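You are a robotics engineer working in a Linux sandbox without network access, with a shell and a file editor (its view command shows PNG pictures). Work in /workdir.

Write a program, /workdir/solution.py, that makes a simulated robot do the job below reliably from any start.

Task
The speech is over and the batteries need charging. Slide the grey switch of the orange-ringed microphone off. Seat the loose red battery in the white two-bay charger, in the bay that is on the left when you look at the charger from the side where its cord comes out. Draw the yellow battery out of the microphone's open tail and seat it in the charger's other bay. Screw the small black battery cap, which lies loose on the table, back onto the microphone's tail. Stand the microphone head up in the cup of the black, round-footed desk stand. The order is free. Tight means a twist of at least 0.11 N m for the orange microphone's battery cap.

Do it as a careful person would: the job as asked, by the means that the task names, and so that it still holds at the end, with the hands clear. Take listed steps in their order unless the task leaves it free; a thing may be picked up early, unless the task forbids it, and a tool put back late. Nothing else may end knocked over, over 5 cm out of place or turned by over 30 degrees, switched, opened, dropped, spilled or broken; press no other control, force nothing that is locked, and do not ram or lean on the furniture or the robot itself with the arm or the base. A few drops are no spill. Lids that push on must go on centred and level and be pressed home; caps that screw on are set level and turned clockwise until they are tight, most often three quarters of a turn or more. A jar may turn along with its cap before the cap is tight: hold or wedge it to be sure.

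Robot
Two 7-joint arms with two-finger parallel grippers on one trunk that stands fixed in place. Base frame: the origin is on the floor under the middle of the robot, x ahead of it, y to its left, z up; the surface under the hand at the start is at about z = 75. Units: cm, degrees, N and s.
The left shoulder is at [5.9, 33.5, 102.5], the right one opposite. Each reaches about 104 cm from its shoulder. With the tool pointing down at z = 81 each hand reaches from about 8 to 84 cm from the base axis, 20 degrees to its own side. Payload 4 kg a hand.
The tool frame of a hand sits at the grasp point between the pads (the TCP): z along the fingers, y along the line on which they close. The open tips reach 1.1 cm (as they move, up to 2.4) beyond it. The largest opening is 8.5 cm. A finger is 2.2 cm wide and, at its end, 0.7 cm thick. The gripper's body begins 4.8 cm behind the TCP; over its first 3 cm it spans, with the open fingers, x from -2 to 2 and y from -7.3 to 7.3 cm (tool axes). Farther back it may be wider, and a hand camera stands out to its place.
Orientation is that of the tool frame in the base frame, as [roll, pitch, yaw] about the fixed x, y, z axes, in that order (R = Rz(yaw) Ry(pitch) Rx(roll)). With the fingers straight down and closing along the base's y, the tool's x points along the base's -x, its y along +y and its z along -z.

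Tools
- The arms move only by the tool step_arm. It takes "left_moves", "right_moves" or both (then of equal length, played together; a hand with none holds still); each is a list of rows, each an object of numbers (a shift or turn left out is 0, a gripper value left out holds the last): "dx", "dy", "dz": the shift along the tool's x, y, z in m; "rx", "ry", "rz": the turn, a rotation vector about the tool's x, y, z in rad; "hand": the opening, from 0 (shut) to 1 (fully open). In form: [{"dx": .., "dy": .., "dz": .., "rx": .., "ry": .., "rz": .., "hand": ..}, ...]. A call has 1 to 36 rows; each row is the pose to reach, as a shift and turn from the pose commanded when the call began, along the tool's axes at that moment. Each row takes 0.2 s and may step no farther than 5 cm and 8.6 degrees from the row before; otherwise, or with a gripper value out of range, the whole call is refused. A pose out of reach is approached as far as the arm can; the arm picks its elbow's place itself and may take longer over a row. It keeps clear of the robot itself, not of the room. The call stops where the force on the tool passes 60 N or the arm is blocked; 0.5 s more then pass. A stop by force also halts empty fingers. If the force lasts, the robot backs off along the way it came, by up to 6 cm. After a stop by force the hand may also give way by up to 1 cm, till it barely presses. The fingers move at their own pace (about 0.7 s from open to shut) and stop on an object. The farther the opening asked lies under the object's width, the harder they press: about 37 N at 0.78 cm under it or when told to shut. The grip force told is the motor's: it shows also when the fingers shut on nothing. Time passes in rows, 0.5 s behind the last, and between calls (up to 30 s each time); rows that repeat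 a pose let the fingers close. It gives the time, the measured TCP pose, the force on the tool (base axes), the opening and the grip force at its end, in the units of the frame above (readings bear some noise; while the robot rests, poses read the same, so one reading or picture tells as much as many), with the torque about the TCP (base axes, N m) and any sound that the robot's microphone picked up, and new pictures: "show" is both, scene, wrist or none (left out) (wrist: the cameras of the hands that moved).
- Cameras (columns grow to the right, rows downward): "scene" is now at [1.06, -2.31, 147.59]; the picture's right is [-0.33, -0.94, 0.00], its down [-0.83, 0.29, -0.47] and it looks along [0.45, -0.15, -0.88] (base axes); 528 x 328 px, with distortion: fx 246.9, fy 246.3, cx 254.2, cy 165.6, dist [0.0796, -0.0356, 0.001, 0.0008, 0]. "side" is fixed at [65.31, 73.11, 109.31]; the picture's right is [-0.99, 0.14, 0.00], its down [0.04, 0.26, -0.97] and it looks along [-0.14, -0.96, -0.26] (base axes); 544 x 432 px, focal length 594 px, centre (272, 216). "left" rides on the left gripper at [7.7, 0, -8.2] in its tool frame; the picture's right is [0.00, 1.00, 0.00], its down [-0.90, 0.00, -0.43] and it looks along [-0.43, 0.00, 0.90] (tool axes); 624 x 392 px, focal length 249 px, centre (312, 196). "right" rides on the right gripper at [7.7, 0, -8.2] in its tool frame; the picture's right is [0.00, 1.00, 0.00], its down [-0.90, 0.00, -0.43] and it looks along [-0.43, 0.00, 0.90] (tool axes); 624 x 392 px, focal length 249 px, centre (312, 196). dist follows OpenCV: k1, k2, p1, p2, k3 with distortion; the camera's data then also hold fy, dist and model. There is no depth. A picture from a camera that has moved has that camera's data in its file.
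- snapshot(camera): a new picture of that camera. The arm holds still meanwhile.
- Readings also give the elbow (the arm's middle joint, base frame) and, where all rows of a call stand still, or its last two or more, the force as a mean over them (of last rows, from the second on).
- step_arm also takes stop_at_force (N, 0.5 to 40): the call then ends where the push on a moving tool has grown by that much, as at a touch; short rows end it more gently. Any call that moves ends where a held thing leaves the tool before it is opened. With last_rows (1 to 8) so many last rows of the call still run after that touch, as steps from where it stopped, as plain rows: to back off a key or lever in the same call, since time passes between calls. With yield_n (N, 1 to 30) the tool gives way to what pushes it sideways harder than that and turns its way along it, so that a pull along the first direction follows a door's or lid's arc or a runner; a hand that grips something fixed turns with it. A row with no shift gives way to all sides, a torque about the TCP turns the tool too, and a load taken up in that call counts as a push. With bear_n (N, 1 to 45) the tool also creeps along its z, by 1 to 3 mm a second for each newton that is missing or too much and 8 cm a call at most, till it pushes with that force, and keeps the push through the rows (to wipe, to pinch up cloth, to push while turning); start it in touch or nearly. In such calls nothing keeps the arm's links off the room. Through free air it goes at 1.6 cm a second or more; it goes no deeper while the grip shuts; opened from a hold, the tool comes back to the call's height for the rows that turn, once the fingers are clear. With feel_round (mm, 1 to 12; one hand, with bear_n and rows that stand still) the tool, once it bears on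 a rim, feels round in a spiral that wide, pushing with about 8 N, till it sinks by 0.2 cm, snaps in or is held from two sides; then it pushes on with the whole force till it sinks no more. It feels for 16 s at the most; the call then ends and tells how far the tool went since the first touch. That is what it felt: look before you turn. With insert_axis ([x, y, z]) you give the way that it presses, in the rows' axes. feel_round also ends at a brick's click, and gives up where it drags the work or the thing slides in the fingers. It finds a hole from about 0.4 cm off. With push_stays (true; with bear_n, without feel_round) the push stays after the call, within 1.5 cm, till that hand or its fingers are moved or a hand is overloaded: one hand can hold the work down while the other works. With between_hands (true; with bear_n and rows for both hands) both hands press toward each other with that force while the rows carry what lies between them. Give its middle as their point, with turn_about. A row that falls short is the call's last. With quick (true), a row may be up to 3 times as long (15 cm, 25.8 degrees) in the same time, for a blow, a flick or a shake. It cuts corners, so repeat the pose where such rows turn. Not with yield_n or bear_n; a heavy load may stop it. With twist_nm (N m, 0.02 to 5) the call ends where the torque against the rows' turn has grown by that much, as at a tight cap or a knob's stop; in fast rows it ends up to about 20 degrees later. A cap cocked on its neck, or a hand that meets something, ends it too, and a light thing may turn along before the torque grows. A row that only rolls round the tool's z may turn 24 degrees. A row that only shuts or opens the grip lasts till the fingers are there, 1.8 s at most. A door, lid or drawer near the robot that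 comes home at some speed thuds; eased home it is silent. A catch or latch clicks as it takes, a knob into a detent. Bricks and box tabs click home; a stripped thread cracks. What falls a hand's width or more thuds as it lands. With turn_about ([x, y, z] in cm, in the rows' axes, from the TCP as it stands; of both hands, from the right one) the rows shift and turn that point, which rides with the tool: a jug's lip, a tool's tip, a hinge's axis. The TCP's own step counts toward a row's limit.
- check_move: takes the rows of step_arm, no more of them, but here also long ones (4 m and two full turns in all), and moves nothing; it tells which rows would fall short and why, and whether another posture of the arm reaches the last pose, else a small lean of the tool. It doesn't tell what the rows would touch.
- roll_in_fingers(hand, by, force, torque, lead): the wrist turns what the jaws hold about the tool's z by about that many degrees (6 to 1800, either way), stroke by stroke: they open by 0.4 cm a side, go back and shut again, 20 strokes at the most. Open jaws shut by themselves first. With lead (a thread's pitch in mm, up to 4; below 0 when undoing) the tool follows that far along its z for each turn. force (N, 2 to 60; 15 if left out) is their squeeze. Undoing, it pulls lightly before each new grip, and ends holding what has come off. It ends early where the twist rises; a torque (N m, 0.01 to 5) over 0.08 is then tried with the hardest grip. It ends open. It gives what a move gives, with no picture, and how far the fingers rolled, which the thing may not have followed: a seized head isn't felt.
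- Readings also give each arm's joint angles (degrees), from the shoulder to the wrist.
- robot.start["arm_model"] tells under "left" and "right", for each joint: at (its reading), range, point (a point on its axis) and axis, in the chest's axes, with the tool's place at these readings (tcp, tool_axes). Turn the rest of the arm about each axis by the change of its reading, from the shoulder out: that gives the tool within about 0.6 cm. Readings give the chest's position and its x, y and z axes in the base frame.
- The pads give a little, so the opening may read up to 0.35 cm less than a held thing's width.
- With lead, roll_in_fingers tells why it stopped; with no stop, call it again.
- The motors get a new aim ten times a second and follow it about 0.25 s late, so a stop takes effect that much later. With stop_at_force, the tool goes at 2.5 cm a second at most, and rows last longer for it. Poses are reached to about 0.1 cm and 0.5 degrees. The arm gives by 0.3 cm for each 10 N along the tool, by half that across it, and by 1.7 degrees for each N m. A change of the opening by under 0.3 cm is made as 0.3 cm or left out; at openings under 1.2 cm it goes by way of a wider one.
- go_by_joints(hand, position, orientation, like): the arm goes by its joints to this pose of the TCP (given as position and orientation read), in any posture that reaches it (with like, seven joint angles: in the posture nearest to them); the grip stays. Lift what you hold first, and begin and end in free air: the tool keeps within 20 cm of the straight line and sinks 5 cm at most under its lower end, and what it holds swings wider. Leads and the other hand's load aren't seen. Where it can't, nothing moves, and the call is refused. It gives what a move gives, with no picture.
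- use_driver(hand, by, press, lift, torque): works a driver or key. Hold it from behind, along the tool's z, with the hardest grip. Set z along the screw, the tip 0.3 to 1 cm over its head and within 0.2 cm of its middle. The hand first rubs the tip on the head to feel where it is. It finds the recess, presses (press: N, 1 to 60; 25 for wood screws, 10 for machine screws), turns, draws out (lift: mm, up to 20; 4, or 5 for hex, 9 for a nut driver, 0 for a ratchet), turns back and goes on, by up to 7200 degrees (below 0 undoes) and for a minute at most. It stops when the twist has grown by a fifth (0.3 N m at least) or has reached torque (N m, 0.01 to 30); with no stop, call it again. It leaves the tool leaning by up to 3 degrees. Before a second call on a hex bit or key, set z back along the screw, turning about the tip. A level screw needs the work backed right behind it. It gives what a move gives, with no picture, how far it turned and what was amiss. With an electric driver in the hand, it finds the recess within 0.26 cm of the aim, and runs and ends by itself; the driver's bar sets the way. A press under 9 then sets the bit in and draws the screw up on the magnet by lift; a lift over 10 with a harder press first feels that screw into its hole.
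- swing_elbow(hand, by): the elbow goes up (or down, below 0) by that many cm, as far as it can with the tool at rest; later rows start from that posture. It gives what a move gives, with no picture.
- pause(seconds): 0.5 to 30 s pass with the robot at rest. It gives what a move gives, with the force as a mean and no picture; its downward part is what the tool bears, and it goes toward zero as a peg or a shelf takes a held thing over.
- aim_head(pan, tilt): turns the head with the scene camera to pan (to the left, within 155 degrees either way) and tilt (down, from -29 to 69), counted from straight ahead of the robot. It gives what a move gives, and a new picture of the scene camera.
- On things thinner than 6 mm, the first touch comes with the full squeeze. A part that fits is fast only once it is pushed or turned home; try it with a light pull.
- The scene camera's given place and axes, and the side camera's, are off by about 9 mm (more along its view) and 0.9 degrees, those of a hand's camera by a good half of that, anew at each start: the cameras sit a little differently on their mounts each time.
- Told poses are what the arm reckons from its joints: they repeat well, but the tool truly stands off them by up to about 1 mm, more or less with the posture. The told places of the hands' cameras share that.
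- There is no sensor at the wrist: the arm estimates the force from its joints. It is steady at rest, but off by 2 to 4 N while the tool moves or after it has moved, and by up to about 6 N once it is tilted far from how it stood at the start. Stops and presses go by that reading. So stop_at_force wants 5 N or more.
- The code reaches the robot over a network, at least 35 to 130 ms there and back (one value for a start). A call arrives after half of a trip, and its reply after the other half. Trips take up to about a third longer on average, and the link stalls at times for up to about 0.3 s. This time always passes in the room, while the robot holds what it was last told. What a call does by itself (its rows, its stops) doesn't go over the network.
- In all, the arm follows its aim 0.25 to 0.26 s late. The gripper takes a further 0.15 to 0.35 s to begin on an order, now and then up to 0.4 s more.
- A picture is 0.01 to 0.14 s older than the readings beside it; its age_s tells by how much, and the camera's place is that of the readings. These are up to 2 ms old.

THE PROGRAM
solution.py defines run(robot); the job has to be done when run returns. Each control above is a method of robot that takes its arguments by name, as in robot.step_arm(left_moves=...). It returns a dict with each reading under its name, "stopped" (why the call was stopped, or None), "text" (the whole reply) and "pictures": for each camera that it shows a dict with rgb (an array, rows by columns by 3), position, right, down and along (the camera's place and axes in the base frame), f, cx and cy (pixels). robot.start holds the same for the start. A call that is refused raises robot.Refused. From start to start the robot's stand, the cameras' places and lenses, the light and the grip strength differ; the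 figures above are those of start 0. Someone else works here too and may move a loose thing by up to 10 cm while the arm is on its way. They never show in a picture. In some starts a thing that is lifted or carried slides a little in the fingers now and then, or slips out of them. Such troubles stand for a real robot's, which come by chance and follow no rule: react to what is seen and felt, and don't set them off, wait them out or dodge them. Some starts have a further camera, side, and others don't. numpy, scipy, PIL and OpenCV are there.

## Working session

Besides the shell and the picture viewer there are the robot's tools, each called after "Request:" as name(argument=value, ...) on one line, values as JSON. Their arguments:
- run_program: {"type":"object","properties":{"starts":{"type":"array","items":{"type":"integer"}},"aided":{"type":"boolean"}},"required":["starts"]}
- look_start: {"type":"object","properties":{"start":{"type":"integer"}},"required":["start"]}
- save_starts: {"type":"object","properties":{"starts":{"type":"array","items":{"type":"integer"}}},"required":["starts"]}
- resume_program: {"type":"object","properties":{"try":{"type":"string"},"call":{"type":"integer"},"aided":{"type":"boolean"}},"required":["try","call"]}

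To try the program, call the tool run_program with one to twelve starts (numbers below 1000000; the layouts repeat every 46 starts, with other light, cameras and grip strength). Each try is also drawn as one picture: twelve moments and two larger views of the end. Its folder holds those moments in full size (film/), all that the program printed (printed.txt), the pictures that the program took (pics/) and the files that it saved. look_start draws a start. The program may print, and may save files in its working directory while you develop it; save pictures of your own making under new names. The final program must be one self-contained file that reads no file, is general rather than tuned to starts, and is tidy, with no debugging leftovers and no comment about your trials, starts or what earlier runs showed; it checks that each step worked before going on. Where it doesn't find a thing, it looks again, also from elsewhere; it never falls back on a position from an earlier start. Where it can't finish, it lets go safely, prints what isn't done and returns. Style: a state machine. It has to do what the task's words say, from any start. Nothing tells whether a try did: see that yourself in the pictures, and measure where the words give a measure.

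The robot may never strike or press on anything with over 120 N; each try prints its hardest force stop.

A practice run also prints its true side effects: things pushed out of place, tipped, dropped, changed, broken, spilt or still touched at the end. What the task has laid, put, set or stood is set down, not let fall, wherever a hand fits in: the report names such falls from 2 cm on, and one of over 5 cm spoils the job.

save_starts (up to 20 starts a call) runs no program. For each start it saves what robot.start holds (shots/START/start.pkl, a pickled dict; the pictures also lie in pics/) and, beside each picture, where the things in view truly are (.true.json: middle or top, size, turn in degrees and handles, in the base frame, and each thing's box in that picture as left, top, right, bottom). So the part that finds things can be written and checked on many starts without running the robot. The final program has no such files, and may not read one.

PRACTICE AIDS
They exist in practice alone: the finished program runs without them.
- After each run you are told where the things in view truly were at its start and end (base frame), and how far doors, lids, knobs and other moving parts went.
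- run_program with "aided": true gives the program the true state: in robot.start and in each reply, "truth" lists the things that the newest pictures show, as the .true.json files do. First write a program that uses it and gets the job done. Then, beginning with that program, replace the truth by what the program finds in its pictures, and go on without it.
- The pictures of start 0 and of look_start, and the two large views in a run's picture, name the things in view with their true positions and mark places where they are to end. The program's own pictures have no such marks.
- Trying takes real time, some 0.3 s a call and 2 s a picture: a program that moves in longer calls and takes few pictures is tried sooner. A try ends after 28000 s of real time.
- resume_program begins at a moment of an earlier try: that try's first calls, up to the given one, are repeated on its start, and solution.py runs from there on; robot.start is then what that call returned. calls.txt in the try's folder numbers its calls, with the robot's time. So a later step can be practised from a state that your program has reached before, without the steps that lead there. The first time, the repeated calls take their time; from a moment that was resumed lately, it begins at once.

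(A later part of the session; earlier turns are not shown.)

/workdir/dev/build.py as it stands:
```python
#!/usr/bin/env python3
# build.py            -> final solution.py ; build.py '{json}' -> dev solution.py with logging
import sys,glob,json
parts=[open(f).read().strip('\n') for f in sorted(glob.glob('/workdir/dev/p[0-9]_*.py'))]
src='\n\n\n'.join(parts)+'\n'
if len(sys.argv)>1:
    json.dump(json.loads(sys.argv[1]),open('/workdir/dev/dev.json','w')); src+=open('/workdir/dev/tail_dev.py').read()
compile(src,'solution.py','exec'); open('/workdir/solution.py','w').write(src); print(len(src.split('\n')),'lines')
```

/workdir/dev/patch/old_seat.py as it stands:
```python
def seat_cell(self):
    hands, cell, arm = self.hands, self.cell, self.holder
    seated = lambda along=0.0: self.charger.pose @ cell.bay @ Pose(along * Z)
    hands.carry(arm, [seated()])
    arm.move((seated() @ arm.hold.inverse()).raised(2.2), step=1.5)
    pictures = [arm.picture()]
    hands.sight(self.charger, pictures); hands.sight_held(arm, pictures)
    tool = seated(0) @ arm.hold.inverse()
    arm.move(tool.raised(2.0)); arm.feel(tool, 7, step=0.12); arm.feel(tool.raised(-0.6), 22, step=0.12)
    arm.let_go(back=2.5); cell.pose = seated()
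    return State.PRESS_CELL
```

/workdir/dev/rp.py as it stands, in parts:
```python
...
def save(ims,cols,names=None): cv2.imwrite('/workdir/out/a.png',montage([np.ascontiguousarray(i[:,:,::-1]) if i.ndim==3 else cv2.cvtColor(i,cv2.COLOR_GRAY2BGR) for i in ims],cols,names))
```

```bash
cd /workdir/dev; cat p6*.py p7*.py p8*.py
```

```text
# ---------------------------------------------------------------- colours

def ramp(value, zero, one):
    return np.clip((value - zero) / (one - zero), 0, 1)


def warm(hue, width):
    """A test for a vivid colour between yellow (hue 0) and red (hue 1)."""
    def test(colours):
        red, green, blue = np.moveaxis(colours, -1, 0)
        off_hue = np.abs((red - green) / np.maximum(red - blue, 0.01) - hue)
        return ramp(red - blue, 0.45, 0.8) * ramp(off_hue, 1.6 * width, width)
    return test


RED, ORANGE, YELLOW = warm(1.0, 0.18), warm(0.38, 0.28), warm(0.12, 0.17)


def white(colours):
    return ramp(colours.min(-1), 1.3, 1.9)


def silver(colours):
    return ramp(colours.min(-1), 0.9, 1.5)


def black(colours):
    return ramp(colours.max(-1), 1.6, 1.1) * ramp(colours[..., 0] - colours[..., 2], 0.3, 0.12)


def mean_share(values):
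    values = np.concatenate(values)
    return float(values.sum() / (len(values) + 2))


def share(test, points, pictures):
    """How many of the points pass a colour test, over the pictures that show them."""
    return mean_share([test(picture.colours(points)) for picture in pictures])


def band(test, shape, pose, low, high, pictures):
    """How much of a band round a turned shape passes a colour test."""
    sides = [pose.to_world(shape.facing(pose.to_local(picture.camera.p), low, high)) for picture in pictures]
    return mean_share([test(picture.colours(side)) for picture, side in zip(pictures, sides)])


def disc(radius):
    return cv2.getStructuringElement(cv2.MORPH_ELLIPSE, (2 * int(radius) + 1,) * 2)


def patches(test, pictures, grid, z, width, number):
    """The places at height z at which patches of a colour, not much wider than that, stand out most."""
    views = [grid.view(picture, test(picture.tones).astype(np.float32), z) for picture in pictures]
    colour = sum(image * clear for image, clear in views) / (sum(clear for _, clear in views) + 0.5)
    narrow = cv2.morphologyEx(colour, cv2.MORPH_TOPHAT, disc(0.75 * width / grid.step))
    spots = peaks(blur(narrow, (0.5 + 0.25 * width) / grid.step), grid, number, apart=width)
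    return [at_height(spot, z) for spot in spots]


# ---------------------------------------------------------------- the things of the job

def lying(point, degrees, tilt=0.0):
    """The pose of a turned shape that lies with its z axis at that bearing, and its x axis up."""
    return Pose(point, axes_from(heading(degrees) + Z * np.tan(np.radians(tilt)), Z))


def on_level(reach, degrees=0.0):
    """The freedoms of a thing on a level surface."""
    return slides(reach, X, Y) + (pivots(degrees, Z) if degrees else [])


def propped(reach, degrees):
    """The further freedoms of a thing that lies on something else."""
    return slides(reach, Z) + pivots(degrees, X, Y)


class Thing:
    """A thing of the job: its shape, how it is told by its colours, and where it was last seen."""

    name, shape, width = None, None, None
    enough = 0.2
    pose = None

    def likeness(self, pose, pictures):
        """How well the colours suit the thing at a pose, from 0 to 1."""
        low, high = self.shape.profile[[0, -1], 0]
        return band(black, self.shape, pose, low + 0.3, high - 0.3, pictures)

    def guesses(self, pictures, grid):
        """Rounds of the search, the usual way to rest first: groups of likely poses, and their freedoms."""
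        raise NotImplementedError

    def leeway(self, reach):
        """The freedoms to be a little off its pose, where it rests."""
        return on_level(reach)

    def match(self, guess, pictures, freedoms, colour_weight=1.0):
        pose, quality = fit(self.shape, guess, pictures, freedoms)
        return quality * self.likeness(pose, pictures) ** colour_weight, pose

    def search(self, pictures, grid):
        """The thing's pose in the pictures, or None. Of each group of guesses the two likeliest are fitted."""
        for groups, freedoms in self.guesses(pictures, grid):
            rated = [sorted([(self.likeness(guess, pictures), guess) for guess in group], key=first)[-2:] for group in groups]
            matches = [self.match(guess, pictures, freedoms) for promise, guess in sum(rated, []) if promise > 0.15]
            score, pose = max(matches, key=first, default=(0, None))
            if score > self.enough:
                return pose
        return None

    def confirm(self, pictures, freedoms, guesses=()):
        """Whether the pictures show the thing near its pose, or clearly better near another guess; if so, the pose is
        corrected. Colours count for less here, since a hand close by casts its shadow."""
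        matches = [self.match(guess, pictures, freedoms, 0.3) for guess in (self.pose, *guesses)]
        score, pose = max(matches, key=lambda match: match[0] * (1.2 if match is matches[0] else 1))
        if score > 0.7 * self.enough:
            self.pose = pose
        return self.pose is pose

    def outlined(self, poses, pictures, grid):
        """Guesses by the outline alone, for a thing that rests in one of the given ways."""
        found = []
        for pose in poses:
            scores = scan(self.shape, pose, pictures, grid)
            found += [(scores[grid.index(spot)], pose.at(at_height(spot, pose.p[2]))) for spot in peaks(scores, grid, 3)]
        return [[pose] for _, pose in sorted(found, key=first)[-4:]]


class Cell(Thing):
    """A battery; its z axis points to the white plus end."""

    shape, width, enough = CELL, 1.4, 0.27

    def __init__(self, name, colour, side):
        self.name, self.colour = name, colour
        self.bay = lying([0, 2.7 * side, ChargerShape.TOP + self.width / 2], 0)

    def likeness(self, pose, pictures):
        beyond = max(band(self.colour, CELL, pose.shifted(way), -2, 0.8, pictures) for way in (2 * pose.y, -2 * pose.y))
        return (ramp(band(self.colour, CELL, pose, -2.1, 0.9, pictures), 0, 0.55) * (1 - beyond)
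                * band(white, CELL, pose, 1.45, 2.1, pictures) ** 0.5)

    def lies_in(self, charger, pictures):
        """Whether its bay shows its colour, with the white end at the plus sign."""
        body, end = (band(lambda colours: self.colour(2.5 * colours), CELL, charger.pose @ self.bay, low, high, pictures)
                     for low, high in ((-2.1, 0.9), (1.5, 2.1)))
        return body - end > 0.3

    def leeway(self, reach):
        return on_level(reach, 10) + (propped(0.3, 6) if self.pose.p[2] > TABLE + 1 else [])

    def guesses(self, pictures, grid):
        for height, freedoms in ((0, []), (2.2, propped(0.8, 12)), (0.9, propped(0.8, 12))):
            spots = patches(self.colour, pictures, grid, TABLE + height + 1, 2.0, 8)
            yield ([[lying(spot - 0.3 * Z + 0.6 * heading(a), a) for a in range(half, half + 180, 20)]
                    for spot in spots for half in (0, 180)], on_level(0.8, 14) + freedoms)


class Microphone(Thing):
    """Its origin is the end of its threaded neck, and z points to its head."""

    name, shape, width, enough = "microphone", MICROPHONE, 3.55, 0.16
    NECK_HEIGHT, TILT, KNOB_HEIGHT = 1.56, 3.0, 2.35

    def likeness(self, pose, pictures):
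        head = share(silver, pose.to_world([[x, y, 18.3] for x in (-1, 0, 1) for y in (-1, 0, 1)]), pictures)
        return (ramp(band(ORANGE, self.shape, pose, 15.2, 15.8, pictures), -0.3, 0.5) * ramp(head, -0.3, 0.6)
                * band(black, self.shape, pose, 2, 14, pictures))

    def leeway(self, reach):
        return on_level(reach) + slides(0.2, Z) + pivots(4 * reach, Z, lever=-10 * self.pose.z)

    def holds_cell(self, pictures):
        return bool(self.pose) and band(YELLOW, CELL, self.pose, -1.2, -0.2, pictures) > 0.3

    def guesses(self, pictures, grid):
        spots = patches(ORANGE, pictures, grid, TABLE + 3.6, 1.8, 12)
        for height, freedoms in ((0, []), (1, propped(1.5, 6))):
            yield ([[lying(at_height(spot, TABLE + self.NECK_HEIGHT + height) - 15.5 * heading(a), a, self.TILT)
                     for a in range(0, 360, 10)] for spot in spots], on_level(1.6, 8) + freedoms)

    def knob(self, pictures):
        """The switch's grey knob: how far it is from the neck's end and how far round from the x axis, or None."""
        along, around = np.arange(7.5, 13.5, 0.05), np.arange(-90, 90, 1.5)
        spokes = np.array([heading(a) for a in around])
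        points = self.pose.to_world(along[:, None, None] * Z + self.KNOB_HEIGHT * spokes)
        total, weight = 0, 0.3
        for picture in pictures:
            facing = (unit(picture.camera.p - points) * (spokes @ self.pose.R.T)).sum(-1) > 0.35
            seen = facing * picture.sees(points.reshape(-1, 3)).reshape(facing.shape)
            total = total + seen * np.log(sample(picture.tones.min(2), picture.project(points)) + 0.3)
            weight = weight + seen
        tones = cv2.blur((total / weight).astype(np.float32), (13, 15))
        raised = tones[22:-22] - np.maximum(tones[:-44], tones[44:])
        i, j = np.unravel_index(np.argmax(raised[16:]), raised[16:].shape)
        return (along[38 + i], around[j]) if raised[16 + i, j] > 0.15 else None


class Cap(Thing):
    """The battery cap; its z axis points to its mouth."""

    name, shape, width, enough = "battery cap", CAP, 3.3, 0.3

    def leeway(self, reach):
        return on_level(reach, 10 if abs(self.pose.z[2]) < 0.5 else 0)

    def guesses(self, pictures, grid):
        yield self.outlined([Pose(Z * (TABLE + 1.8), axes_from(-Z))], pictures, grid), on_level(0.6)
        yield self.outlined([lying(Z * (TABLE + 1.65), a) for a in range(0, 180, 20)], pictures, grid), on_level(0.6, 16)


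class Stand(Thing):
    name, shape, enough = "desk stand", STAND, 0.32
    FLOOR, RIM = 2.0, 9.5

    def guesses(self, pictures, grid):
        yield self.outlined([Pose(TABLE * Z)], pictures, grid), on_level(0.6)


class Charger(Thing):
    name, shape, enough = "charger", ChargerShape(), 0.13

    def likeness(self, pose, pictures):
        top = pose.to_world([[x, y, self.shape.TOP] for x in (-4, 3) for y in (-4.7, 0, 4.7)])
        beside = pose.to_world([[x, y, 0] for x in (-7.5, 0, 7.5) for y in (-8, 0, 8) if x or y])
        return share(white, top, pictures) * (1 - 0.6 * share(white, beside, pictures))

    def leeway(self, reach):
        return on_level(reach, 4)

    def guesses(self, pictures, grid):
        spots = patches(white, pictures, grid, TABLE + self.shape.TOP, 10, 5)
        yield [[Pose(at_height(spot, TABLE), turn(Z, a)) for a in range(0, 180, 15)] for spot in spots], on_level(1.5, 12)

    def marked(self, pose, pictures):
        """How much darker than the plain top it is where the lamps and plus signs belong, on the cord's side."""
        marks, plain = (share(lambda colours: colours[:, 1], pose.to_world(points), pictures)
                        for points in (self.shape.MARKS, self.shape.MARKS * [0.8, 0, 1]))
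        return max(1 - marks / max(plain, 0.1), 0.0)

    def search(self, pictures, grid):
        found = super().search(pictures, grid)
        if found is None:
            return None
        turns = [self.match(found.turned(turn(Z, a)), pictures, on_level(0.7, 2)) for a in range(0, 360, 90)]
        turns = sorted([(score * self.marked(pose, pictures), pose) for score, pose in turns], key=first)
        return turns[-1][1] if turns[-1][0] > 1.5 * turns[-2][0] + 0.005 else None
# ---------------------------------------------------------------- room on the table

FLOOR_PLAN = TableGrid(0.5)
Placed = namedtuple("Placed", "shape pose")


def relief(things):
    """How high the things stand over each spot of the table."""
    heights = np.zeros(FLOOR_PLAN.xy.shape[:2], np.float32)
    for thing in things:
        points = thing.pose.to_world(thing.shape.bulk)
        np.maximum.at(heights, FLOOR_PLAN.index(points), points[:, 2] - TABLE + 0.2)
    return heights


def covered(picture):
    """Where a picture shows something other than the plain table."""
    tones = blur(picture.tones, 1.2)
    sharp = np.linalg.norm(blur(picture.edges, 0.8), axis=2) > 0.42
    coloured = (tones.max(2) - tones.min(2) > 0.6) | (tones.min(2) > 1.9)
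    return cv2.morphologyEx((sharp | coloured).astype(np.uint8), cv2.MORPH_CLOSE, disc(5)).astype(np.float32)


def find_clutter(pictures, known):
    """How high other things than the known ones may stand: the room through which no picture shows bare table."""
    covers = [covered(picture) for picture in pictures]
    standing = cv2.dilate(relief(known), disc(3)) == 0
    heights = np.zeros(standing.shape, np.float32)
    for height in np.arange(0.3, 12):
        views = [FLOOR_PLAN.view(picture, cover, TABLE + height) for picture, cover in zip(pictures, covers)]
        seen = sum(clear for _, clear in views)
        bare = sum((1 - cover) * clear for cover, clear in views)
        standing &= bare < np.maximum(0.6, 0.26 * seen)
        heights[standing] = height + 0.7
    return heights * (cv2.boxFilter(np.sign(heights), -1, (7, 7), normalize=False) > 3.5)


def hand_bulk(opening):
    """Points on a gripper, its camera and the wrist behind it, in tool axes."""
    tip, span = tip_reach(opening), 5.2 + opening / 4
    fingers = [(x, side * (opening / 2 + thickness), tip - up) for x in (-1.1, 1.1) for side in (1, -1)
               for thickness, up in ((0, 0), (0.7, 0), (1.3, 2.2), (1.9, 4.4))]
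    return np.vstack([fingers, lattice((-2, -span, -7.8), (2, span, -4.8), 2), lattice((4, -2.3, -10), (9.7, 2.3, -7.3), 2),
                      *[circle(z * Z, 4.7, 2)[0] for z in range(-31, -9, 3)]])


def load_bulk(thing, hold):
    """Points on a gripper and the thing that it holds, in tool axes."""
    return np.vstack([hand_bulk(thing.width), hold.to_world(thing.shape.bulk[::7])])


class Room:
    """What stands in the hands' way, and how much free table there is round each spot."""

    def __init__(self, clutter, things):
        heights = np.maximum(clutter, relief(things))
        self.heights = cv2.dilate(heights, disc(2))
        blocked = (heights > 0) | (cv2.dilate(heights, disc(6)) > 6)
        self.free = cv2.distanceTransform((~blocked).astype(np.uint8), cv2.DIST_L2, 5) * FLOOR_PLAN.step

    def intrusion(self, poses, bulk):
        """How deep the bulk dips into the things or the table at any of the poses; below 0 if it stays clear."""
        points = np.vstack([pose.to_world(bulk) for pose in poses])
        return float((TABLE + self.heights[FLOOR_PLAN.index(points)] - points[:, 2]).max())

    def crowding(self, poses, opening):
        """A cost for the hand's coming too near to something at these poses."""
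        return 4 * max(self.intrusion(poses, hand_bulk(opening)), 0.0)

    def route(self, start, end, bulk, extra_roll=0.0):
        """Tool poses from above one pose to above another, just high enough to clear everything."""
        poses = [start] + between(start, end, extra_roll, step=3.4, angle=14)
        rise = max(self.intrusion(poses, bulk) + 1.0, 2.0)
        return [pose.raised(rise) for pose in poses]

    def vacancies(self, points, radius, spacing=1.5):
        """Shifts along the table that leave that much free table round the points, the shortest first."""
        shifts = lattice((-24, -24, 0), (24, 24, 0), spacing)
        free = self.free[FLOOR_PLAN.index(np.asarray(points)[None] + shifts[:, None])].min(1)
        return shifts[np.argsort(np.linalg.norm(shifts, axis=1) + 12 * np.maximum(radius - free, 0))]
# ---------------------------------------------------------------- handling things

HOVER = 5.0
STEADY = 0.5
MAIN_VIEWS = ((48, 10, 108, -110), (54, 6, 106, -45), (72, 6, 108, -10), (56, 16, 103, 50))
FURTHER_VIEWS = ((40, 14, 110, -90), (60, 0, 104, -70), (80, 12, 108, 0), (70, 30, 108, 20), (46, 30, 110, 70))


def pointing_down(degrees, lean=0.0):
    """Tool axes with the camera at that bearing, and the fingers leaning from straight down toward it."""
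    return axes_from(heading(degrees) * np.sin(np.radians(lean)) - Z * np.cos(np.radians(lean)), heading(degrees))


def viewing(target, degrees, slope, distance):
    """The tool pose from which the camera looks at a target along a bearing, sloping down by so many degrees."""
    along = heading(degrees) * np.cos(np.radians(slope)) - Z * np.sin(np.radians(slope))
    return Pose(target - distance * along, axes_from(along, heading(degrees - 90))) @ CAMERA_MOUNT.inverse()


def gripping(point, axes, beyond, width):
    """The tool pose at which the fingertips, shut on that width, reach so far beyond a point."""
    return Pose(point, axes).backed(tip_reach(width) - beyond)


def across(along, side, lean, beyond, width):
    """A grip across a lying thing, in its axes: the camera on the side of +z or -z, the fingers leaning that way."""
    fingers = side * Z * np.sin(np.radians(lean)) - X * np.cos(np.radians(lean))
    return gripping(along * Z, axes_from(fingers, side * Z), beyond, width)


class Hands:
    """What the two arms can do with the things on the table."""

    def __init__(self, robot, things):
        self.rig = Rig(robot)
        self.arms = [self.rig.left, self.rig.right]
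        self.things = things
        self.clutter = relief([])

    def other(self, arm):
        return self.arms[arm is self.rig.left]

    def room(self, *leaving_out):
        return Room(self.clutter, [thing for thing in self.things if thing.pose and thing not in leaving_out])

    def park(self, arm):
        rest = Pose([38, 38 * arm.kinematics.outward, 108], pointing_down(0))
        if arm.aim.gap(rest)[0] > 1:
            arm.cross(rest, arm.kinematics.best_posture(rest)[0])

    def set_out(self, arms, plans, costs=None, opening=None, checked=None):
        """Bring one of the arms to the first pose of the easiest plan; the other one makes way unless it is busy."""
        ways = [way for arm in arms for way in arm.ways(plans, costs or [0] * len(plans)) if np.isfinite(way.cost)]
        for way in sorted(ways, key=first)[:5]:
            if not self.other(way.arm).busy:
                self.park(self.other(way.arm))
            if way.arm.begin(way, opening, checked):
                return way
        raise Setback("no arm finds a way to its work")

    def survey(self, views):
        """Pictures of the table from above, by both hands."""
        pictures = []
        for arm in self.arms:
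            side = arm.kinematics.outward
            for x, y, z, degrees in views:
                try:
                    self.set_out([arm], [[viewing(np.array([x, side * y, TABLE]), side * degrees, 90, z - TABLE)]],
                                 opening=None if arm.opening > FULL_OPENING - 0.2 else FULL_OPENING)
                except Setback:
                    continue
                pictures.append(arm.picture())
        return pictures

    @staticmethod
    def sight(thing, pictures):
        """Find a thing on the table afresh, near where it was. Gives how far it has moved."""
        before = thing.pose
        found = thing.search(pictures, TableGrid(0.4, before.p[:2] - 16, before.p[:2] + 16))
        if not thing.confirm(pictures, thing.leeway(0.7), [found] if found else []):
            raise Setback(f"the {thing.name} is not where it was")
        distance, angle = thing.pose.gap(before)
        return distance + angle / 10

    @staticmethod
    def sight_held(arm, pictures):
        """Find out how the load lies in the fingers; it may have slid or swung between the pads.
        The next moves count from where the tool truly is, which makes up for its lag behind the aim."""
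        thing = arm.load
        tool = arm.aim = arm.pose
        thing.pose = tool @ arm.hold
        pads = tool.to_world([0, 0, 1.5])
        freedoms = slides(0.4, tool.x, tool.z) + slides(0.12, tool.y) + pivots(5, tool.y, lever=thing.pose.p - pads)
        guesses = [thing.pose.turned(turn(tool.y, swung), pads).shifted(sideways * tool.x - down * Z)
                   for swung, sideways, down in product((0, 9, -9), (0, 0.7, -0.7), (0, 0.7))]
        if arm.opening < thing.width - 0.6 or not thing.confirm(pictures, freedoms, guesses[1:]):
            raise Setback(f"the {thing.name} does not sit in the fingers as it should")
        arm.hold = tool.inverse() @ thing.pose

    def approach(self, arms, thing, options, opening):
        """Hover over a thing, for the easiest of the options, and look at it from there. The options are given by a
        function of the room, as (grip in the thing's axes, the tool poses that are to follow, cost).
        Gives the arm, the grip and the option's number."""
        for _ in range(6):
            room = self.room(thing)
            grips, onward, costs = zip(*options(room))
            tools = [thing.pose @ grip for grip in grips]
            way = self.set_out(arms, [[tool.raised(HOVER), tool, *poses] for tool, poses in zip(tools, onward)],
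                               [cost + room.crowding([tool], opening) for tool, cost in zip(tools, costs)], opening)
            if self.sight(thing, [arm.picture() for arm in self.arms if arm is way.arm or arm.load is thing]) < STEADY:
                return way.arm, grips[way.number], way.number
        raise Setback(f"the {thing.name} does not stay in one place")

    @staticmethod
    def grasp(arm, thing, tool, width=None):
        """From above, put the fingers round a thing and shut them on it."""
        arm.move(tool.at(at_height(tool.p, arm.aim.p[2])))
        if arm.feel(tool, 8):
            if arm.pose.gap(tool)[0] > 0.5:
                raise Setback(f"the fingers met something before they were round the {thing.name}")
            arm.move(arm.aim.raised(0.1))
        if abs(arm.grip(0) + 0.1 - (width or thing.width)) > 0.45:
            raise Setback(f"the fingers did not shut on the {thing.name}")
        hold = arm.pose.inverse() @ thing.pose
        arm.hold = Pose(hold.p * [1, 0, 1], axes_from(hold.z * [1, 0, 1], hold.x))
        arm.busy, arm.load, arm.origin = True, thing, thing.pose
        thing.pose = arm.pose @ arm.hold

    def carry(self, arm, poses, costs=None):
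        """Carry the load low over the table to above the easiest of these poses for it. Gives that pose."""
        room, bulk = self.room(arm.load), load_bulk(arm.load, arm.hold)
        routes = []
        for pose, cost in zip(poses, costs or [0] * len(poses)):
            tool = pose @ arm.hold.inverse()
            for roll in (0, 360, -360) if arm.aim.gap(tool)[1] > 110 else (0,):
                route = room.route(arm.aim, tool, bulk, roll) + [tool]
                routes.append((arm.strain(route) + cost + len(route) / 100, route, pose))
        for cost, route, pose in sorted(routes, key=first)[:5]:
            if np.isfinite(cost) and arm.allows(arm.path(route)):
                arm.move(route[0], step=1.2)
                arm.move(*route[1:-1])
                arm.load.pose = arm.pose @ arm.hold
                return pose
        raise Setback(f"the {arm.name} arm finds no way to carry the {arm.load.name}")

    @staticmethod
    def lower(arm, pose):
        """Bring the load down toward a pose until it touches."""
        arm.feel((pose @ arm.hold.inverse()).raised(-0.8), 6)
        if arm.opening < arm.load.width - 0.6:
            raise Setback(f"the {arm.load.name} slipped out of the fingers")
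        arm.load.pose = arm.pose @ arm.hold

    def put_down(self, arm, poses):
        self.lower(arm, self.carry(arm, poses))
        arm.let_go()
```

```bash
cd /workdir/dev; cat tail_dev.py st lg; ls patch
```

```text
# ================================================================ development only
import pickle, os, json, time, traceback
np.set_printoptions(precision=2, suppress=True, linewidth=200)
LOG = None
FITS = []
TOLD = set()
def log(*a): print(*a, file=LOG, flush=True)
class Recorder:
    """logs + records; replays the first calls of an earlier run"""
    def __init__(s, robot, replay=None, upto=0):
        s.robot, s.k, s.replay, s.upto = robot, 0, replay, upto
        s.Refused = robot.Refused
        s.start = replay[0] if replay else robot.start
        s.out = open('record.pkl', 'wb'); pickle.dump(s.start, s.out)
    def __getattr__(s, control):
        def call(**a):
            s.k += 1
            if s.k <= s.upto:
                name, _, r = s.replay[s.k]
                assert name == control, f'replay diverged at {s.k}: {name} recorded, {control} asked'
            else:
                try: r = getattr(s.robot, control)(**a)
                except s.Refused as e: r = str(e)
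            pickle.dump((control, a, r), s.out); s.out.flush()
            if isinstance(r, str): log(f'#{s.k} REFUSED', control, r[:200]); raise s.Refused(r)
            if control == 'check_move':
                if 'fall short' in r['text']: log(f'#{s.k} check', r['text'][:200])
            elif control == 'snapshot':
                r['pictures'][a['camera']]['k'] = s.k
                for t in r.get('truth', []):
                    if any(n in t['name'] for n in DEV.get('truth', [])):
                        line = ' '.join(map(str, ['   TRUTH', t['name'][-12:], *[t[k] for k in ('centre', 'yaw', 'tilt', 'now') if k in t]]))
                        if line not in TOLD: TOLD.add(line); log(line)
            else:
                hs = [h for h in ('left', 'right') if h + '_moves' in a or a.get('hand') == h] or ['left', 'right']
                extra = [l[:200] for l in r['text'].split('\n') if not l.startswith(('clock', 'left', 'right', 'chest', 'head pan')) and l and l != r['stopped']]
                opts = {k: v for k, v in a.items() if not k.endswith('moves') and k not in ('position', 'orientation', 'like', 'hand')}
                for h in hs: log(f"#{s.k} t={r['clock']:.0f} {control[:4]}", *[f'{k[:4]}={v}' for k, v in opts.items()], h[0].upper(), r[h + '_position'], np.round(r[h + '_orientation']).astype(int).tolist(), f"F={r[h+'_wrist_force']} w={r[h+'_grip_width']} q={np.round(r[h+'_joint angles']).astype(int).tolist()}", (r['stopped'] or '')[:100], *extra)
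            return r
        return call
def read_record(run):
    out = []
    with open(run + '/record.pkl', 'rb') as f:
        while True:
            try: out.append(pickle.load(f))
            except Exception: return out
_pinit = Picture.__init__
def _picture(self, arm, data): _pinit(self, arm, data); self.k = data.get('k', 0)
Picture.__init__ = _picture
def _note(kind, thing, pose, pictures, score):
    ks = [p.k for p in pictures]
    log(f'   {kind} {thing.name} pics {ks if len(ks) < 4 else len(ks)} score {score:.2f}', 'NONE' if pose is None else f'p={pose.p} z={pose.z} x={pose.x}')
    if pose is not None:
        for p in pictures if len(pictures) < 4 else []:
            FITS.append((p.k, thing.name, p.project(trace(thing.shape, pose, p)[0])))
        pickle.dump(FITS, open('fits.pkl', 'wb'))
_match, _search, _confirm, _knob = Thing.match, Thing.search, Thing.confirm, Microphone.knob
SEEN = []
def match(self, *a): r = _match(self, *a); SEEN.append(r); return r
def search(self, pictures, grid): SEEN.clear(); r = _search(self, pictures, grid); len(pictures) > 3 and _note('search', self, r, pictures, max([s for s, _ in SEEN] + [0])); return r
def confirm(self, pictures, *a):
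    SEEN.clear(); before = self.pose; r = _confirm(self, pictures, *a); sc, pose = [m for m in SEEN if m[1] is self.pose][0] if r else max(SEEN, key=first)
    _note(f'confirm({r},{np.round(pose.gap(before), 2)})', self, pose, pictures, sc); return r
def knob(self, pictures): r = _knob(self, pictures); log('   knob', r and np.round(r, 2)); return r
Thing.match, Thing.search, Thing.confirm, Microphone.knob = match, search, confirm, knob
_held = Hands.sight_held
def held(arm, pictures):
    before = arm.hold; _held(arm, pictures); d = arm.hold.gap(before)
    log(f'   hold {arm.name} p={arm.hold.p} z={arm.hold.z}', f'SLID {arm.load.name} {np.round(d, 2)}' if d[0] > 0.35 or d[1] > 3.5 else '')
Hands.sight_held = staticmethod(held)
_sight = Hands.sight
def sight(thing, pictures):
    d = _sight(thing, pictures)
    if d > 1.2: log(f'   MOVED {thing.name} {d:.1f}')
    return d
Hands.sight = staticmethod(sight)
_set_out = Hands.set_out
def set_out(self, arms, plans, *a, **k):
    t = time.process_time(); w = _set_out(self, arms, plans, *a, **k)
    if len(plans) > 1: log(f'   way {w.arm.name} no {w.number}/{len(plans)} cost {w.cost:.2f} cpu {time.process_time()-t:.1f}')
    return w
Hands.set_out = set_out
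def _wrap(name):
    f = getattr(Job, name)
    def g(self):
        log(f'=== {name} (call {self.hands.rig.robot.k}, cpu {time.process_time():.0f})')
        if DEV.get('stop') == name: return State.FINISH
        try: return f(self)
        except Setback as e:
            log('!!! SETBACK', e)
            if sum(self.setbacks.values()) >= DEV.get('setbacks', 99): raise SystemError('too many setbacks')
            raise
    setattr(Job, name, g)
def main(robot, dev, replay=None, upto=0):
    global LOG, DEV
    DEV = dev; LOG = open('log.txt', 'w')
    for p in DEV.get("patch", []): exec(open("/workdir/dev/patch/" + p).read(), globals())
    for st in State:
        if st is not State.FINISH: _wrap(st.name.lower())
    try: Job(Recorder(robot, replay, upto)).run()
    except SystemError: print('STOPPED at setback')
    except Exception: log(traceback.format_exc()); print('EXC', traceback.format_exc()[-300:])
def run(robot):
    dev = json.load(open('/workdir/dev/dev.json'))
    r = dev.get('resume')
    main(robot, dev, read_record('/workdir/runs/' + r[0]) if r else None, r[1] if r else 0)
#!/bin/bash
# st RUN... : one-screen status of dev runs
for r in "$@"; do for d in /workdir/runs/$r*; do
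echo "## $(basename $d): $(grep -c '^#' $d/log.txt) lines; $(grep '^===' $d/log.txt | awk '{print $2}' | grep -v choose | sed 's/_microphone//; s/_cell//' | tr '\n' ' ')"
grep -h '!!!\|Traceback\|Error\|REFUSED\|heard\|SLID\|MOVED\|feel='  $d/log.txt | sed 's/ step .*heard/ heard/' | sed 's/.*SLID/SLID/; s/ step .*feel=.*q=[^]]*]/ feel/' | cut -c1-170 | grep -v 'heard: click'
grep -h 'roll by' $d/log.txt | sed 's/.*q=\[[^]]*\]//; s/stopped:.*//; s/the twist at the wrist rose to the torque asked for/ROSE/' | tr '\n' ';'; echo
done; done
#!/bin/bash
# lg RUN [from-pattern] : compact log
f=$(ls -d /workdir/runs/$1* | head -1)/log.txt
sed -n "/${2:-.}/,\$p" $f | grep -v 'go_b' | sed 's/stopped: //; s/ q=\[.*\]//; s/stopped in row.*as was asked.*/TOUCH/' | cut -c1-${3:-190} | head -${4:-90}
bay.py
old_seat.py
peek.py
```

```bash
cd /workdir/dev; cat patch/bay.py; cat dev.json; ./build.py '{"setbacks":0,"truth":["cell"],"resume":["023_start4",120],"stop":"stage_cap","patch":["bay.py"],"err":[-0.15,0]}'; ./lg 028 seat_cell 170 40
```

```text
# the charger is taken to lie off by DEV['err'] along the bay
_sight2 = Hands.sight
def sight2(thing, pictures):
    d = _sight2(thing, pictures)
    if thing.name == 'charger' and pictures[0].arm.load and pictures[0].arm.load.name.startswith('yellow'):
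        thing.pose = thing.pose.shifted(DEV['err'][0] * thing.pose.x + DEV['err'][1] * thing.pose.y)
    return d
Hands.sight = staticmethod(sight2)
# the replayed part uses the recorded code
_old = {}
exec(open('/workdir/dev/patch/old_seat.py').read(), globals(), _old)
_new = Job.seat_cell
Job.seat_cell = lambda self: (_old['seat_cell'] if self.goal is Goal.RED else _new)(self)
{"setbacks": 0, "truth": ["cell"], "resume": ["023_start4", 120], "patch": ["bay.py"], "err": [0.15, 0], "stop": "stage_cap"}1938 lines
=== seat_cell (call 59, cpu 16)
#61 t=132 step L [60.34, 7.47, 81.08] [180, 0, -80] F=[-0.6, 0.1, -1.7] w=1.41 
#62 t=136 step L [48.05, 11.7, 82.92] [-180, 0, -180] F=[1.5, -0.8, -2.2] w=1.41 
#63 t=137 step L [48.03, 11.64, 81.48] [-180, 0, -180] F=[0.2, -0.8, -1.2] w=1.41 
   TRUTH rgeable cell [48.0, 11.7, 79.7] 90.0 90
   confirm(True,[0.03 0.18]) charger pics [64] score 0.38 p=[48.05  8.95 75.  ] z=[0. 0. 1.] x=[-1. -0.  0.]
   confirm(True,[0.02 2.09]) red battery pics [64] score 0.30 p=[48.02 11.64 79.66] z=[-1.   -0.   -0.04] x=[-0.04  0.    1.  ]
   hold left p=[ 0.05 -0.01  1.88] z=[ 1.   -0.    0.03] 
#65 t=138 step L [48.18, 11.61, 81.31] [-180, -2, -180] F=[1.0, 1.9, -1.4] w=1.41 
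#66 t=142 step stop=7 L [48.14, 11.64, 80.0] [180, -2, 180] F=[0.7, 1.5, -0.4] w=1.41 TOUCH
#67 t=145 step stop=22 L [48.14, 11.62, 79.77] [180, -2, -180] F=[-0.1, 1.7, 1.0] w=1.41 TOUCH
#68 t=146 step L [48.14, 11.62, 79.77] [180, -2, -180] F=[0.8, 1.1, -0.2] w=2.55 
#69 t=148 step L [48.21, 11.65, 82.31] [-180, -2, -180] F=[-0.6, -1.6, -3.1] w=2.55 
=== press_cell (call 69, cpu 17)
#71 t=149 step L [48.02, 11.64, 82.92] [180, 0, -180] F=[2.6, -0.2, -1.2] w=0.0 
   way left no 0/2 cost -0.29 cpu 0.1
#72 t=150 step L [48.01, 11.64, 82.91] [180, 0, -180] F=[2.7, -0.2, -1.1] w=0.0 
   TRUTH rgeable cell [48.1, 11.7, 78.0] 91.0 88
   confirm(True,[0.06 0.01]) charger pics [73] score 0.41 p=[48.01  8.99 75.  ] z=[0. 0. 1.] x=[-1. -0.  0.]
#74 t=151 step L [47.9, 11.63, 81.72] [180, 0, -180] F=[0.1, 0.9, 0.2] w=0.0 
#75 t=156 step stop=24 L [47.92, 11.64, 80.62] [180, 0, -180] F=[-1.1, 0.9, 2.2] w=0.0 TOUCH
#76 t=157 step L [47.9, 11.68, 81.65] [180, 0, -180] F=[-1.7, -0.4, -2.7] w=0.0 
#77 t=160 step stop=6 L [47.96, 11.71, 80.62] [180, 0, -180] F=[-1.4, 0.7, 0.5] w=0.0 TOUCH
#78 t=161 step L [47.97, 11.64, 84.44] [180, 0, -180] F=[-0.3, 0.2, 0.3] w=0.0 
   TRUTH rgeable cell [48.1, 11.6, 77.5] 91.0 90
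=== choose (call 79, cpu 17)
=== draw_cell (call 79, cpu 17)
#80 t=163 step L [47.9, 11.68, 96.95] [180, 0, -180] F=[-0.4, 0.1, -0.7] w=0.0 
#84 t=178 step R [64.96, -20.07, 83.43] [180, -20, 90] F=[-2.5, 1.5, -0.8] w=6.19 
   way right no 0/3 cost 0.18 cpu 0.0
   confirm(True,[0.48 1.61]) microphone pics [85] score 0.49 p=[64.48 -6.05 76.55] z=[-0.03 -1.    0.05] x=[0.   0.05 1.  ]
#87 t=179 step R [64.1, -20.02, 83.46] [180, -20, 88] F=[-2.2, 1.4, -0.5] w=6.19 
   way right no 0/3 cost -0.36 cpu 0.0
   confirm(True,[0.03 0.03]) microphone pics [88] score 0.45 p=[64.45 -6.06 76.57] z=[-0.03 -1.    0.05] x=[0.   0.05 1.  ]
#89 t=180 step R [64.08, -19.97, 83.41] [180, -20, 88] F=[-2.4, 0.7, -0.6] w=6.19 
#90 t=185 step stop=8 R [64.09, -19.92, 78.39] [180, -20, 88] F=[-3.5, -0.8, 0.9] w=6.19 
#91 t=187 step R [64.09, -19.92, 78.4] [180, -20, 88] F=[-3.6, -0.6, 1.1] w=3.8 
#94 t=194 step L [64.46, -3.81, 83.17] [180, -30, -92] F=[3.0, -0.1, -2.0] w=3.0 
   way left no 0/3 cost 0.29 cpu 0.0
   confirm(True,[0.1  0.06]) microphone pics [95, 96] score 0.39 p=[64.43 -6.1  76.47] z=[-0.03 -1.    0.05] x=[0.   0.05 1.  ]
```

Request:
resume_program(try="023_start4", call=120, aided=true)

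```text
start 4: the program ran to its end; ended at 298 s after 22 calls; force stops 0; side effects: none; picture: runs/029_start4/film.png
truly, at the start (base frame, cm): orange microphone switch middle [65.0, -16.9, 79.3], slid to 1.0 (shut 0.0, open 1.0); rechargeable cell middle [60.4, 7.5, 75.7], turned -170.0 degrees; right charger bay top [48.0, 11.7, 76.8], turned 90.0 degrees; rechargeable cell middle [65.0, -7.0, 76.6], turned -90.0 degrees; left charger bay top [48.0, 6.3, 76.8], turned 90.0 degrees; orange-ringed microphone middle [65.0, -16.3, 77.1], turned -90.0 degrees; cup of the desk stand top [82.0, 15.0, 77.0], turned 180.0 degrees; timer plug middle [30.0, -15.0, 79.2], turned 180.0 degrees; reset key middle [46.0, -36.2, 80.8], slid to -0.0 (shut 0.0, open 0.2); timer cord middle [34.0, -24.9, 76.5]; charger plug middle [30.0, -5.0, 79.2], turned 180.0 degrees; start and stop key middle [46.0, -40.8, 80.8], slid to -0.0 (shut 0.0, open 0.2); cell charger middle [48.0, 9.0, 76.5], turned 90.0 degrees; timer power switch middle [50.9, -36.6, 77.5], slid to 0.0 (shut 0.0, open 1.2); charger cord middle [33.2, 11.3, 76.5]; pen pot middle [32.0, 32.0, 79.9], turned 180.0 degrees
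truly, at the end (base frame, cm): orange microphone switch middle [63.4, -15.9, 79.0], slid to -0.0 (shut 0.0, open 1.0); rechargeable cell middle [48.4, 11.5, 77.5], turned 92.0 degrees; right charger bay top [48.4, 11.7, 76.8], turned 91.0 degrees; rechargeable cell middle [48.5, 6.2, 77.5], turned -90.0 degrees; left charger bay top [48.5, 6.3, 76.8], turned 91.0 degrees; orange-ringed microphone middle [64.2, -16.3, 77.1], turned -9.0 degrees; cup of the desk stand top [82.0, 15.0, 77.0], turned 180.0 degrees; ballot box lid middle [35.1, 50.0, 89.5], turned to -0.0 degrees (shut 0.0, open 105.0); reset key middle [46.0, -36.2, 80.8], slid to -0.0 (shut 0.0, open 0.2); start and stop key middle [46.0, -40.8, 80.8], slid to -0.0 (shut 0.0, open 0.2); ballot box middle [35.0, 50.0, 82.0], turned 90.0 degrees; pen pot middle [32.0, 32.0, 79.9], turned 180.0 degrees; speech timer middle [43.0, -46.0, 79.3], turned 90.0 degrees; speech length dial middle [46.0, -54.8, 81.4], turned to 0.0 degrees (shut 0.0, open 180.0); timer power switch middle [50.9, -36.6, 77.5], slid to 0.0 (shut 0.0, open 1.2); timer cord middle [34.0, -24.9, 76.5]
truly, parts that move: orange microphone switch slides from 0 (shut) to 10 (open) mm: 10 at the start, -0 to 10 on the way, -0 at the end; reset key slides from 0 (shut) to 2 (open) mm: -0 at the start, -0 to -0 on the way, -0 at the end; start and stop key slides from 0 (shut) to 2 (open) mm: -0 at the start, -0 to -0 on the way, -0 at the end; timer power switch slides from 0 (shut) to 12 (open) mm: 0 at the start, 0 to 0 on the way, 0 at the end; speech length dial turns from 0 (shut) to 180 (open) degrees: 0 at the start, 0 to 0 on the way, 0 at the end; ballot box lid turns from 0 (shut) to 105 (open) degrees: -0 at the start, -0 to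 -0 on the way, -0 at the end
Not done: screwing the battery cap on.
Not done: standing the microphone in the desk stand.
```

```bash
cd /workdir/dev; ./lg 029 '#120' 170 40; ls ../runs/029_start4 ../runs/029_start4/pics
```

```text
#120 t=237 step L [47.94, 6.26, 81.4] [180, 0, -180] F=[0.5, 1.7, -1.3] w=1.41 
   TRUTH rgeable cell [48.0, 6.3, 79.6] -90.0 90
   confirm(True,[0.09 0.31]) charger pics [121] score 0.35 p=[48.01  8.91 75.  ] z=[0. 0. 1.] x=[-1.  0.  0.]
   confirm(True,[0.1  2.08]) yellow battery pics [121] score 0.29 p=[47.93  6.25 79.69] z=[-1.    0.   -0.03] x=[-0.03 -0.    1.  ]
   hold left p=[ 0.05 -0.03  1.77] z=[1.   0.   0.03] 
#122 t=256 step L [48.06, 6.19, 81.18] [-180, -12, 180] F=[-1.0, 2.7, -0.4] w=1.41 
#123 t=259 step stop=6 L [48.12, 6.23, 80.0] [-180, -12, 180] F=[-0.9, 1.6, 1.8] w=1.41 TOUCH
#124 t=260 step L [48.12, 6.26, 80.23] [-180, -12, 180] F=[0.4, 2.1, -2.1] w=1.41 
#125 t=265 step stop=9 L [48.63, 6.27, 79.92] [180, -4, 180] F=[-1.3, 1.4, -1.2] w=1.41 
#126 t=266 step stop=9 L [48.59, 6.19, 79.84] [180, -2, 180] F=[0.0, 1.1, 0.7] w=1.41 
#127 t=269 step stop=22 L [48.55, 6.19, 79.75] [180, -1, 180] F=[-5.2, 4.4, 21.1] w=1.41 
#128 t=271 step L [48.51, 6.23, 79.75] [180, -1, 180] F=[0.0, 1.2, -0.6] w=2.55 
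#129 t=272 step L [48.68, 6.27, 81.13] [-180, -2, 180] F=[0.0, 1.2, -2.2] w=2.55 
=== press_cell (call 129, cpu 18)
#131 t=274 step L [48.14, 6.25, 83.04] [-180, 0, 180] F=[0.0, 0.6, -0.7] w=0.0 
   way left no 0/2 cost -0.24 cpu 0.0
#132 t=275 step L [48.15, 6.24, 83.04] [-180, 0, 180] F=[0.0, 0.6, -0.8] w=0.0 
   TRUTH rgeable cell [48.4, 11.5, 77.5] 92.0 90
   TRUTH rgeable cell [48.5, 6.3, 78.0] -93.0 88
   TRUTH cell charger [48.4, 9.0, 76.5] 91.0 0
   confirm(True,[0.28 1.34]) charger pics [133] score 0.39 p=[48.44  8.89 75.  ] z=[0. 0. 1.] x=[-1.   -0.02  0.  ]
#134 t=276 step L [48.45, 6.2, 81.8] [-180, 0, -179] F=[-0.6, 1.9, 0.3] w=0.0 
#135 t=280 step stop=24 L [48.55, 6.08, 80.58] [-180, 0, -179] F=[-5.3, 3.5, 19.5] w=0.0 
#136 t=281 step L [48.41, 6.23, 81.76] [-180, 0, -179] F=[1.3, 1.5, -2.9] w=0.0 
#137 t=285 step stop=6 L [48.51, 6.19, 80.64] [-180, 0, -179] F=[-0.3, 2.1, 0.8] w=0.0 TOUCH
#138 t=286 step L [48.51, 6.23, 84.58] [-180, 0, -179] F=[-1.0, 0.6, -1.2] w=0.0 
   TRUTH rgeable cell [48.5, 6.2, 77.5] -90.0 90
=== choose (call 139, cpu 18)
=== stage_cap (call 139, cpu 18)
#140 t=287 step L [48.47, 6.25, 88.52] [-180, 0, -179] F=[-1.2, 0.2, -0.3] w=0.0 
#141 t=289 step L [48.48, 6.24, 96.83] [-180, 0, -179] F=[-1.0, 1.4, -1.2] w=0.0 
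../runs/029_start4:
calls.txt
film
film.png
fits.pkl
log.txt
pics
printed.txt
record.pkl
solution.py

../runs/029_start4/pics:
148_left.json
148_left.png
162_left.json
162_left.png
169_left.json
169_left.png
```

View /workdir/runs/029_start4/pics/169_left.png

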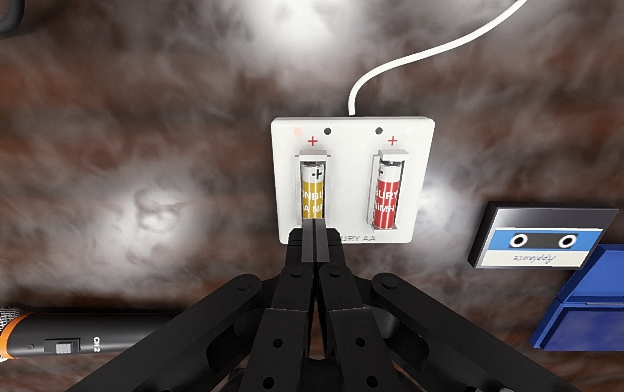

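```bash
cd /workdir; python3 -c "
from PIL import Image
a=[Image.open('runs/029_start4/pics/%d_left.png'%k) for k in (148,162,169)]
o=Image.new('RGB',(1500,500))
for i,im in enumerate(a): o.paste(im.crop((260,90,460,290)).resize((500,500),Image.LANCZOS),(500*i,0))
o.save('out/a.png')"
```

```text
(no output)
```

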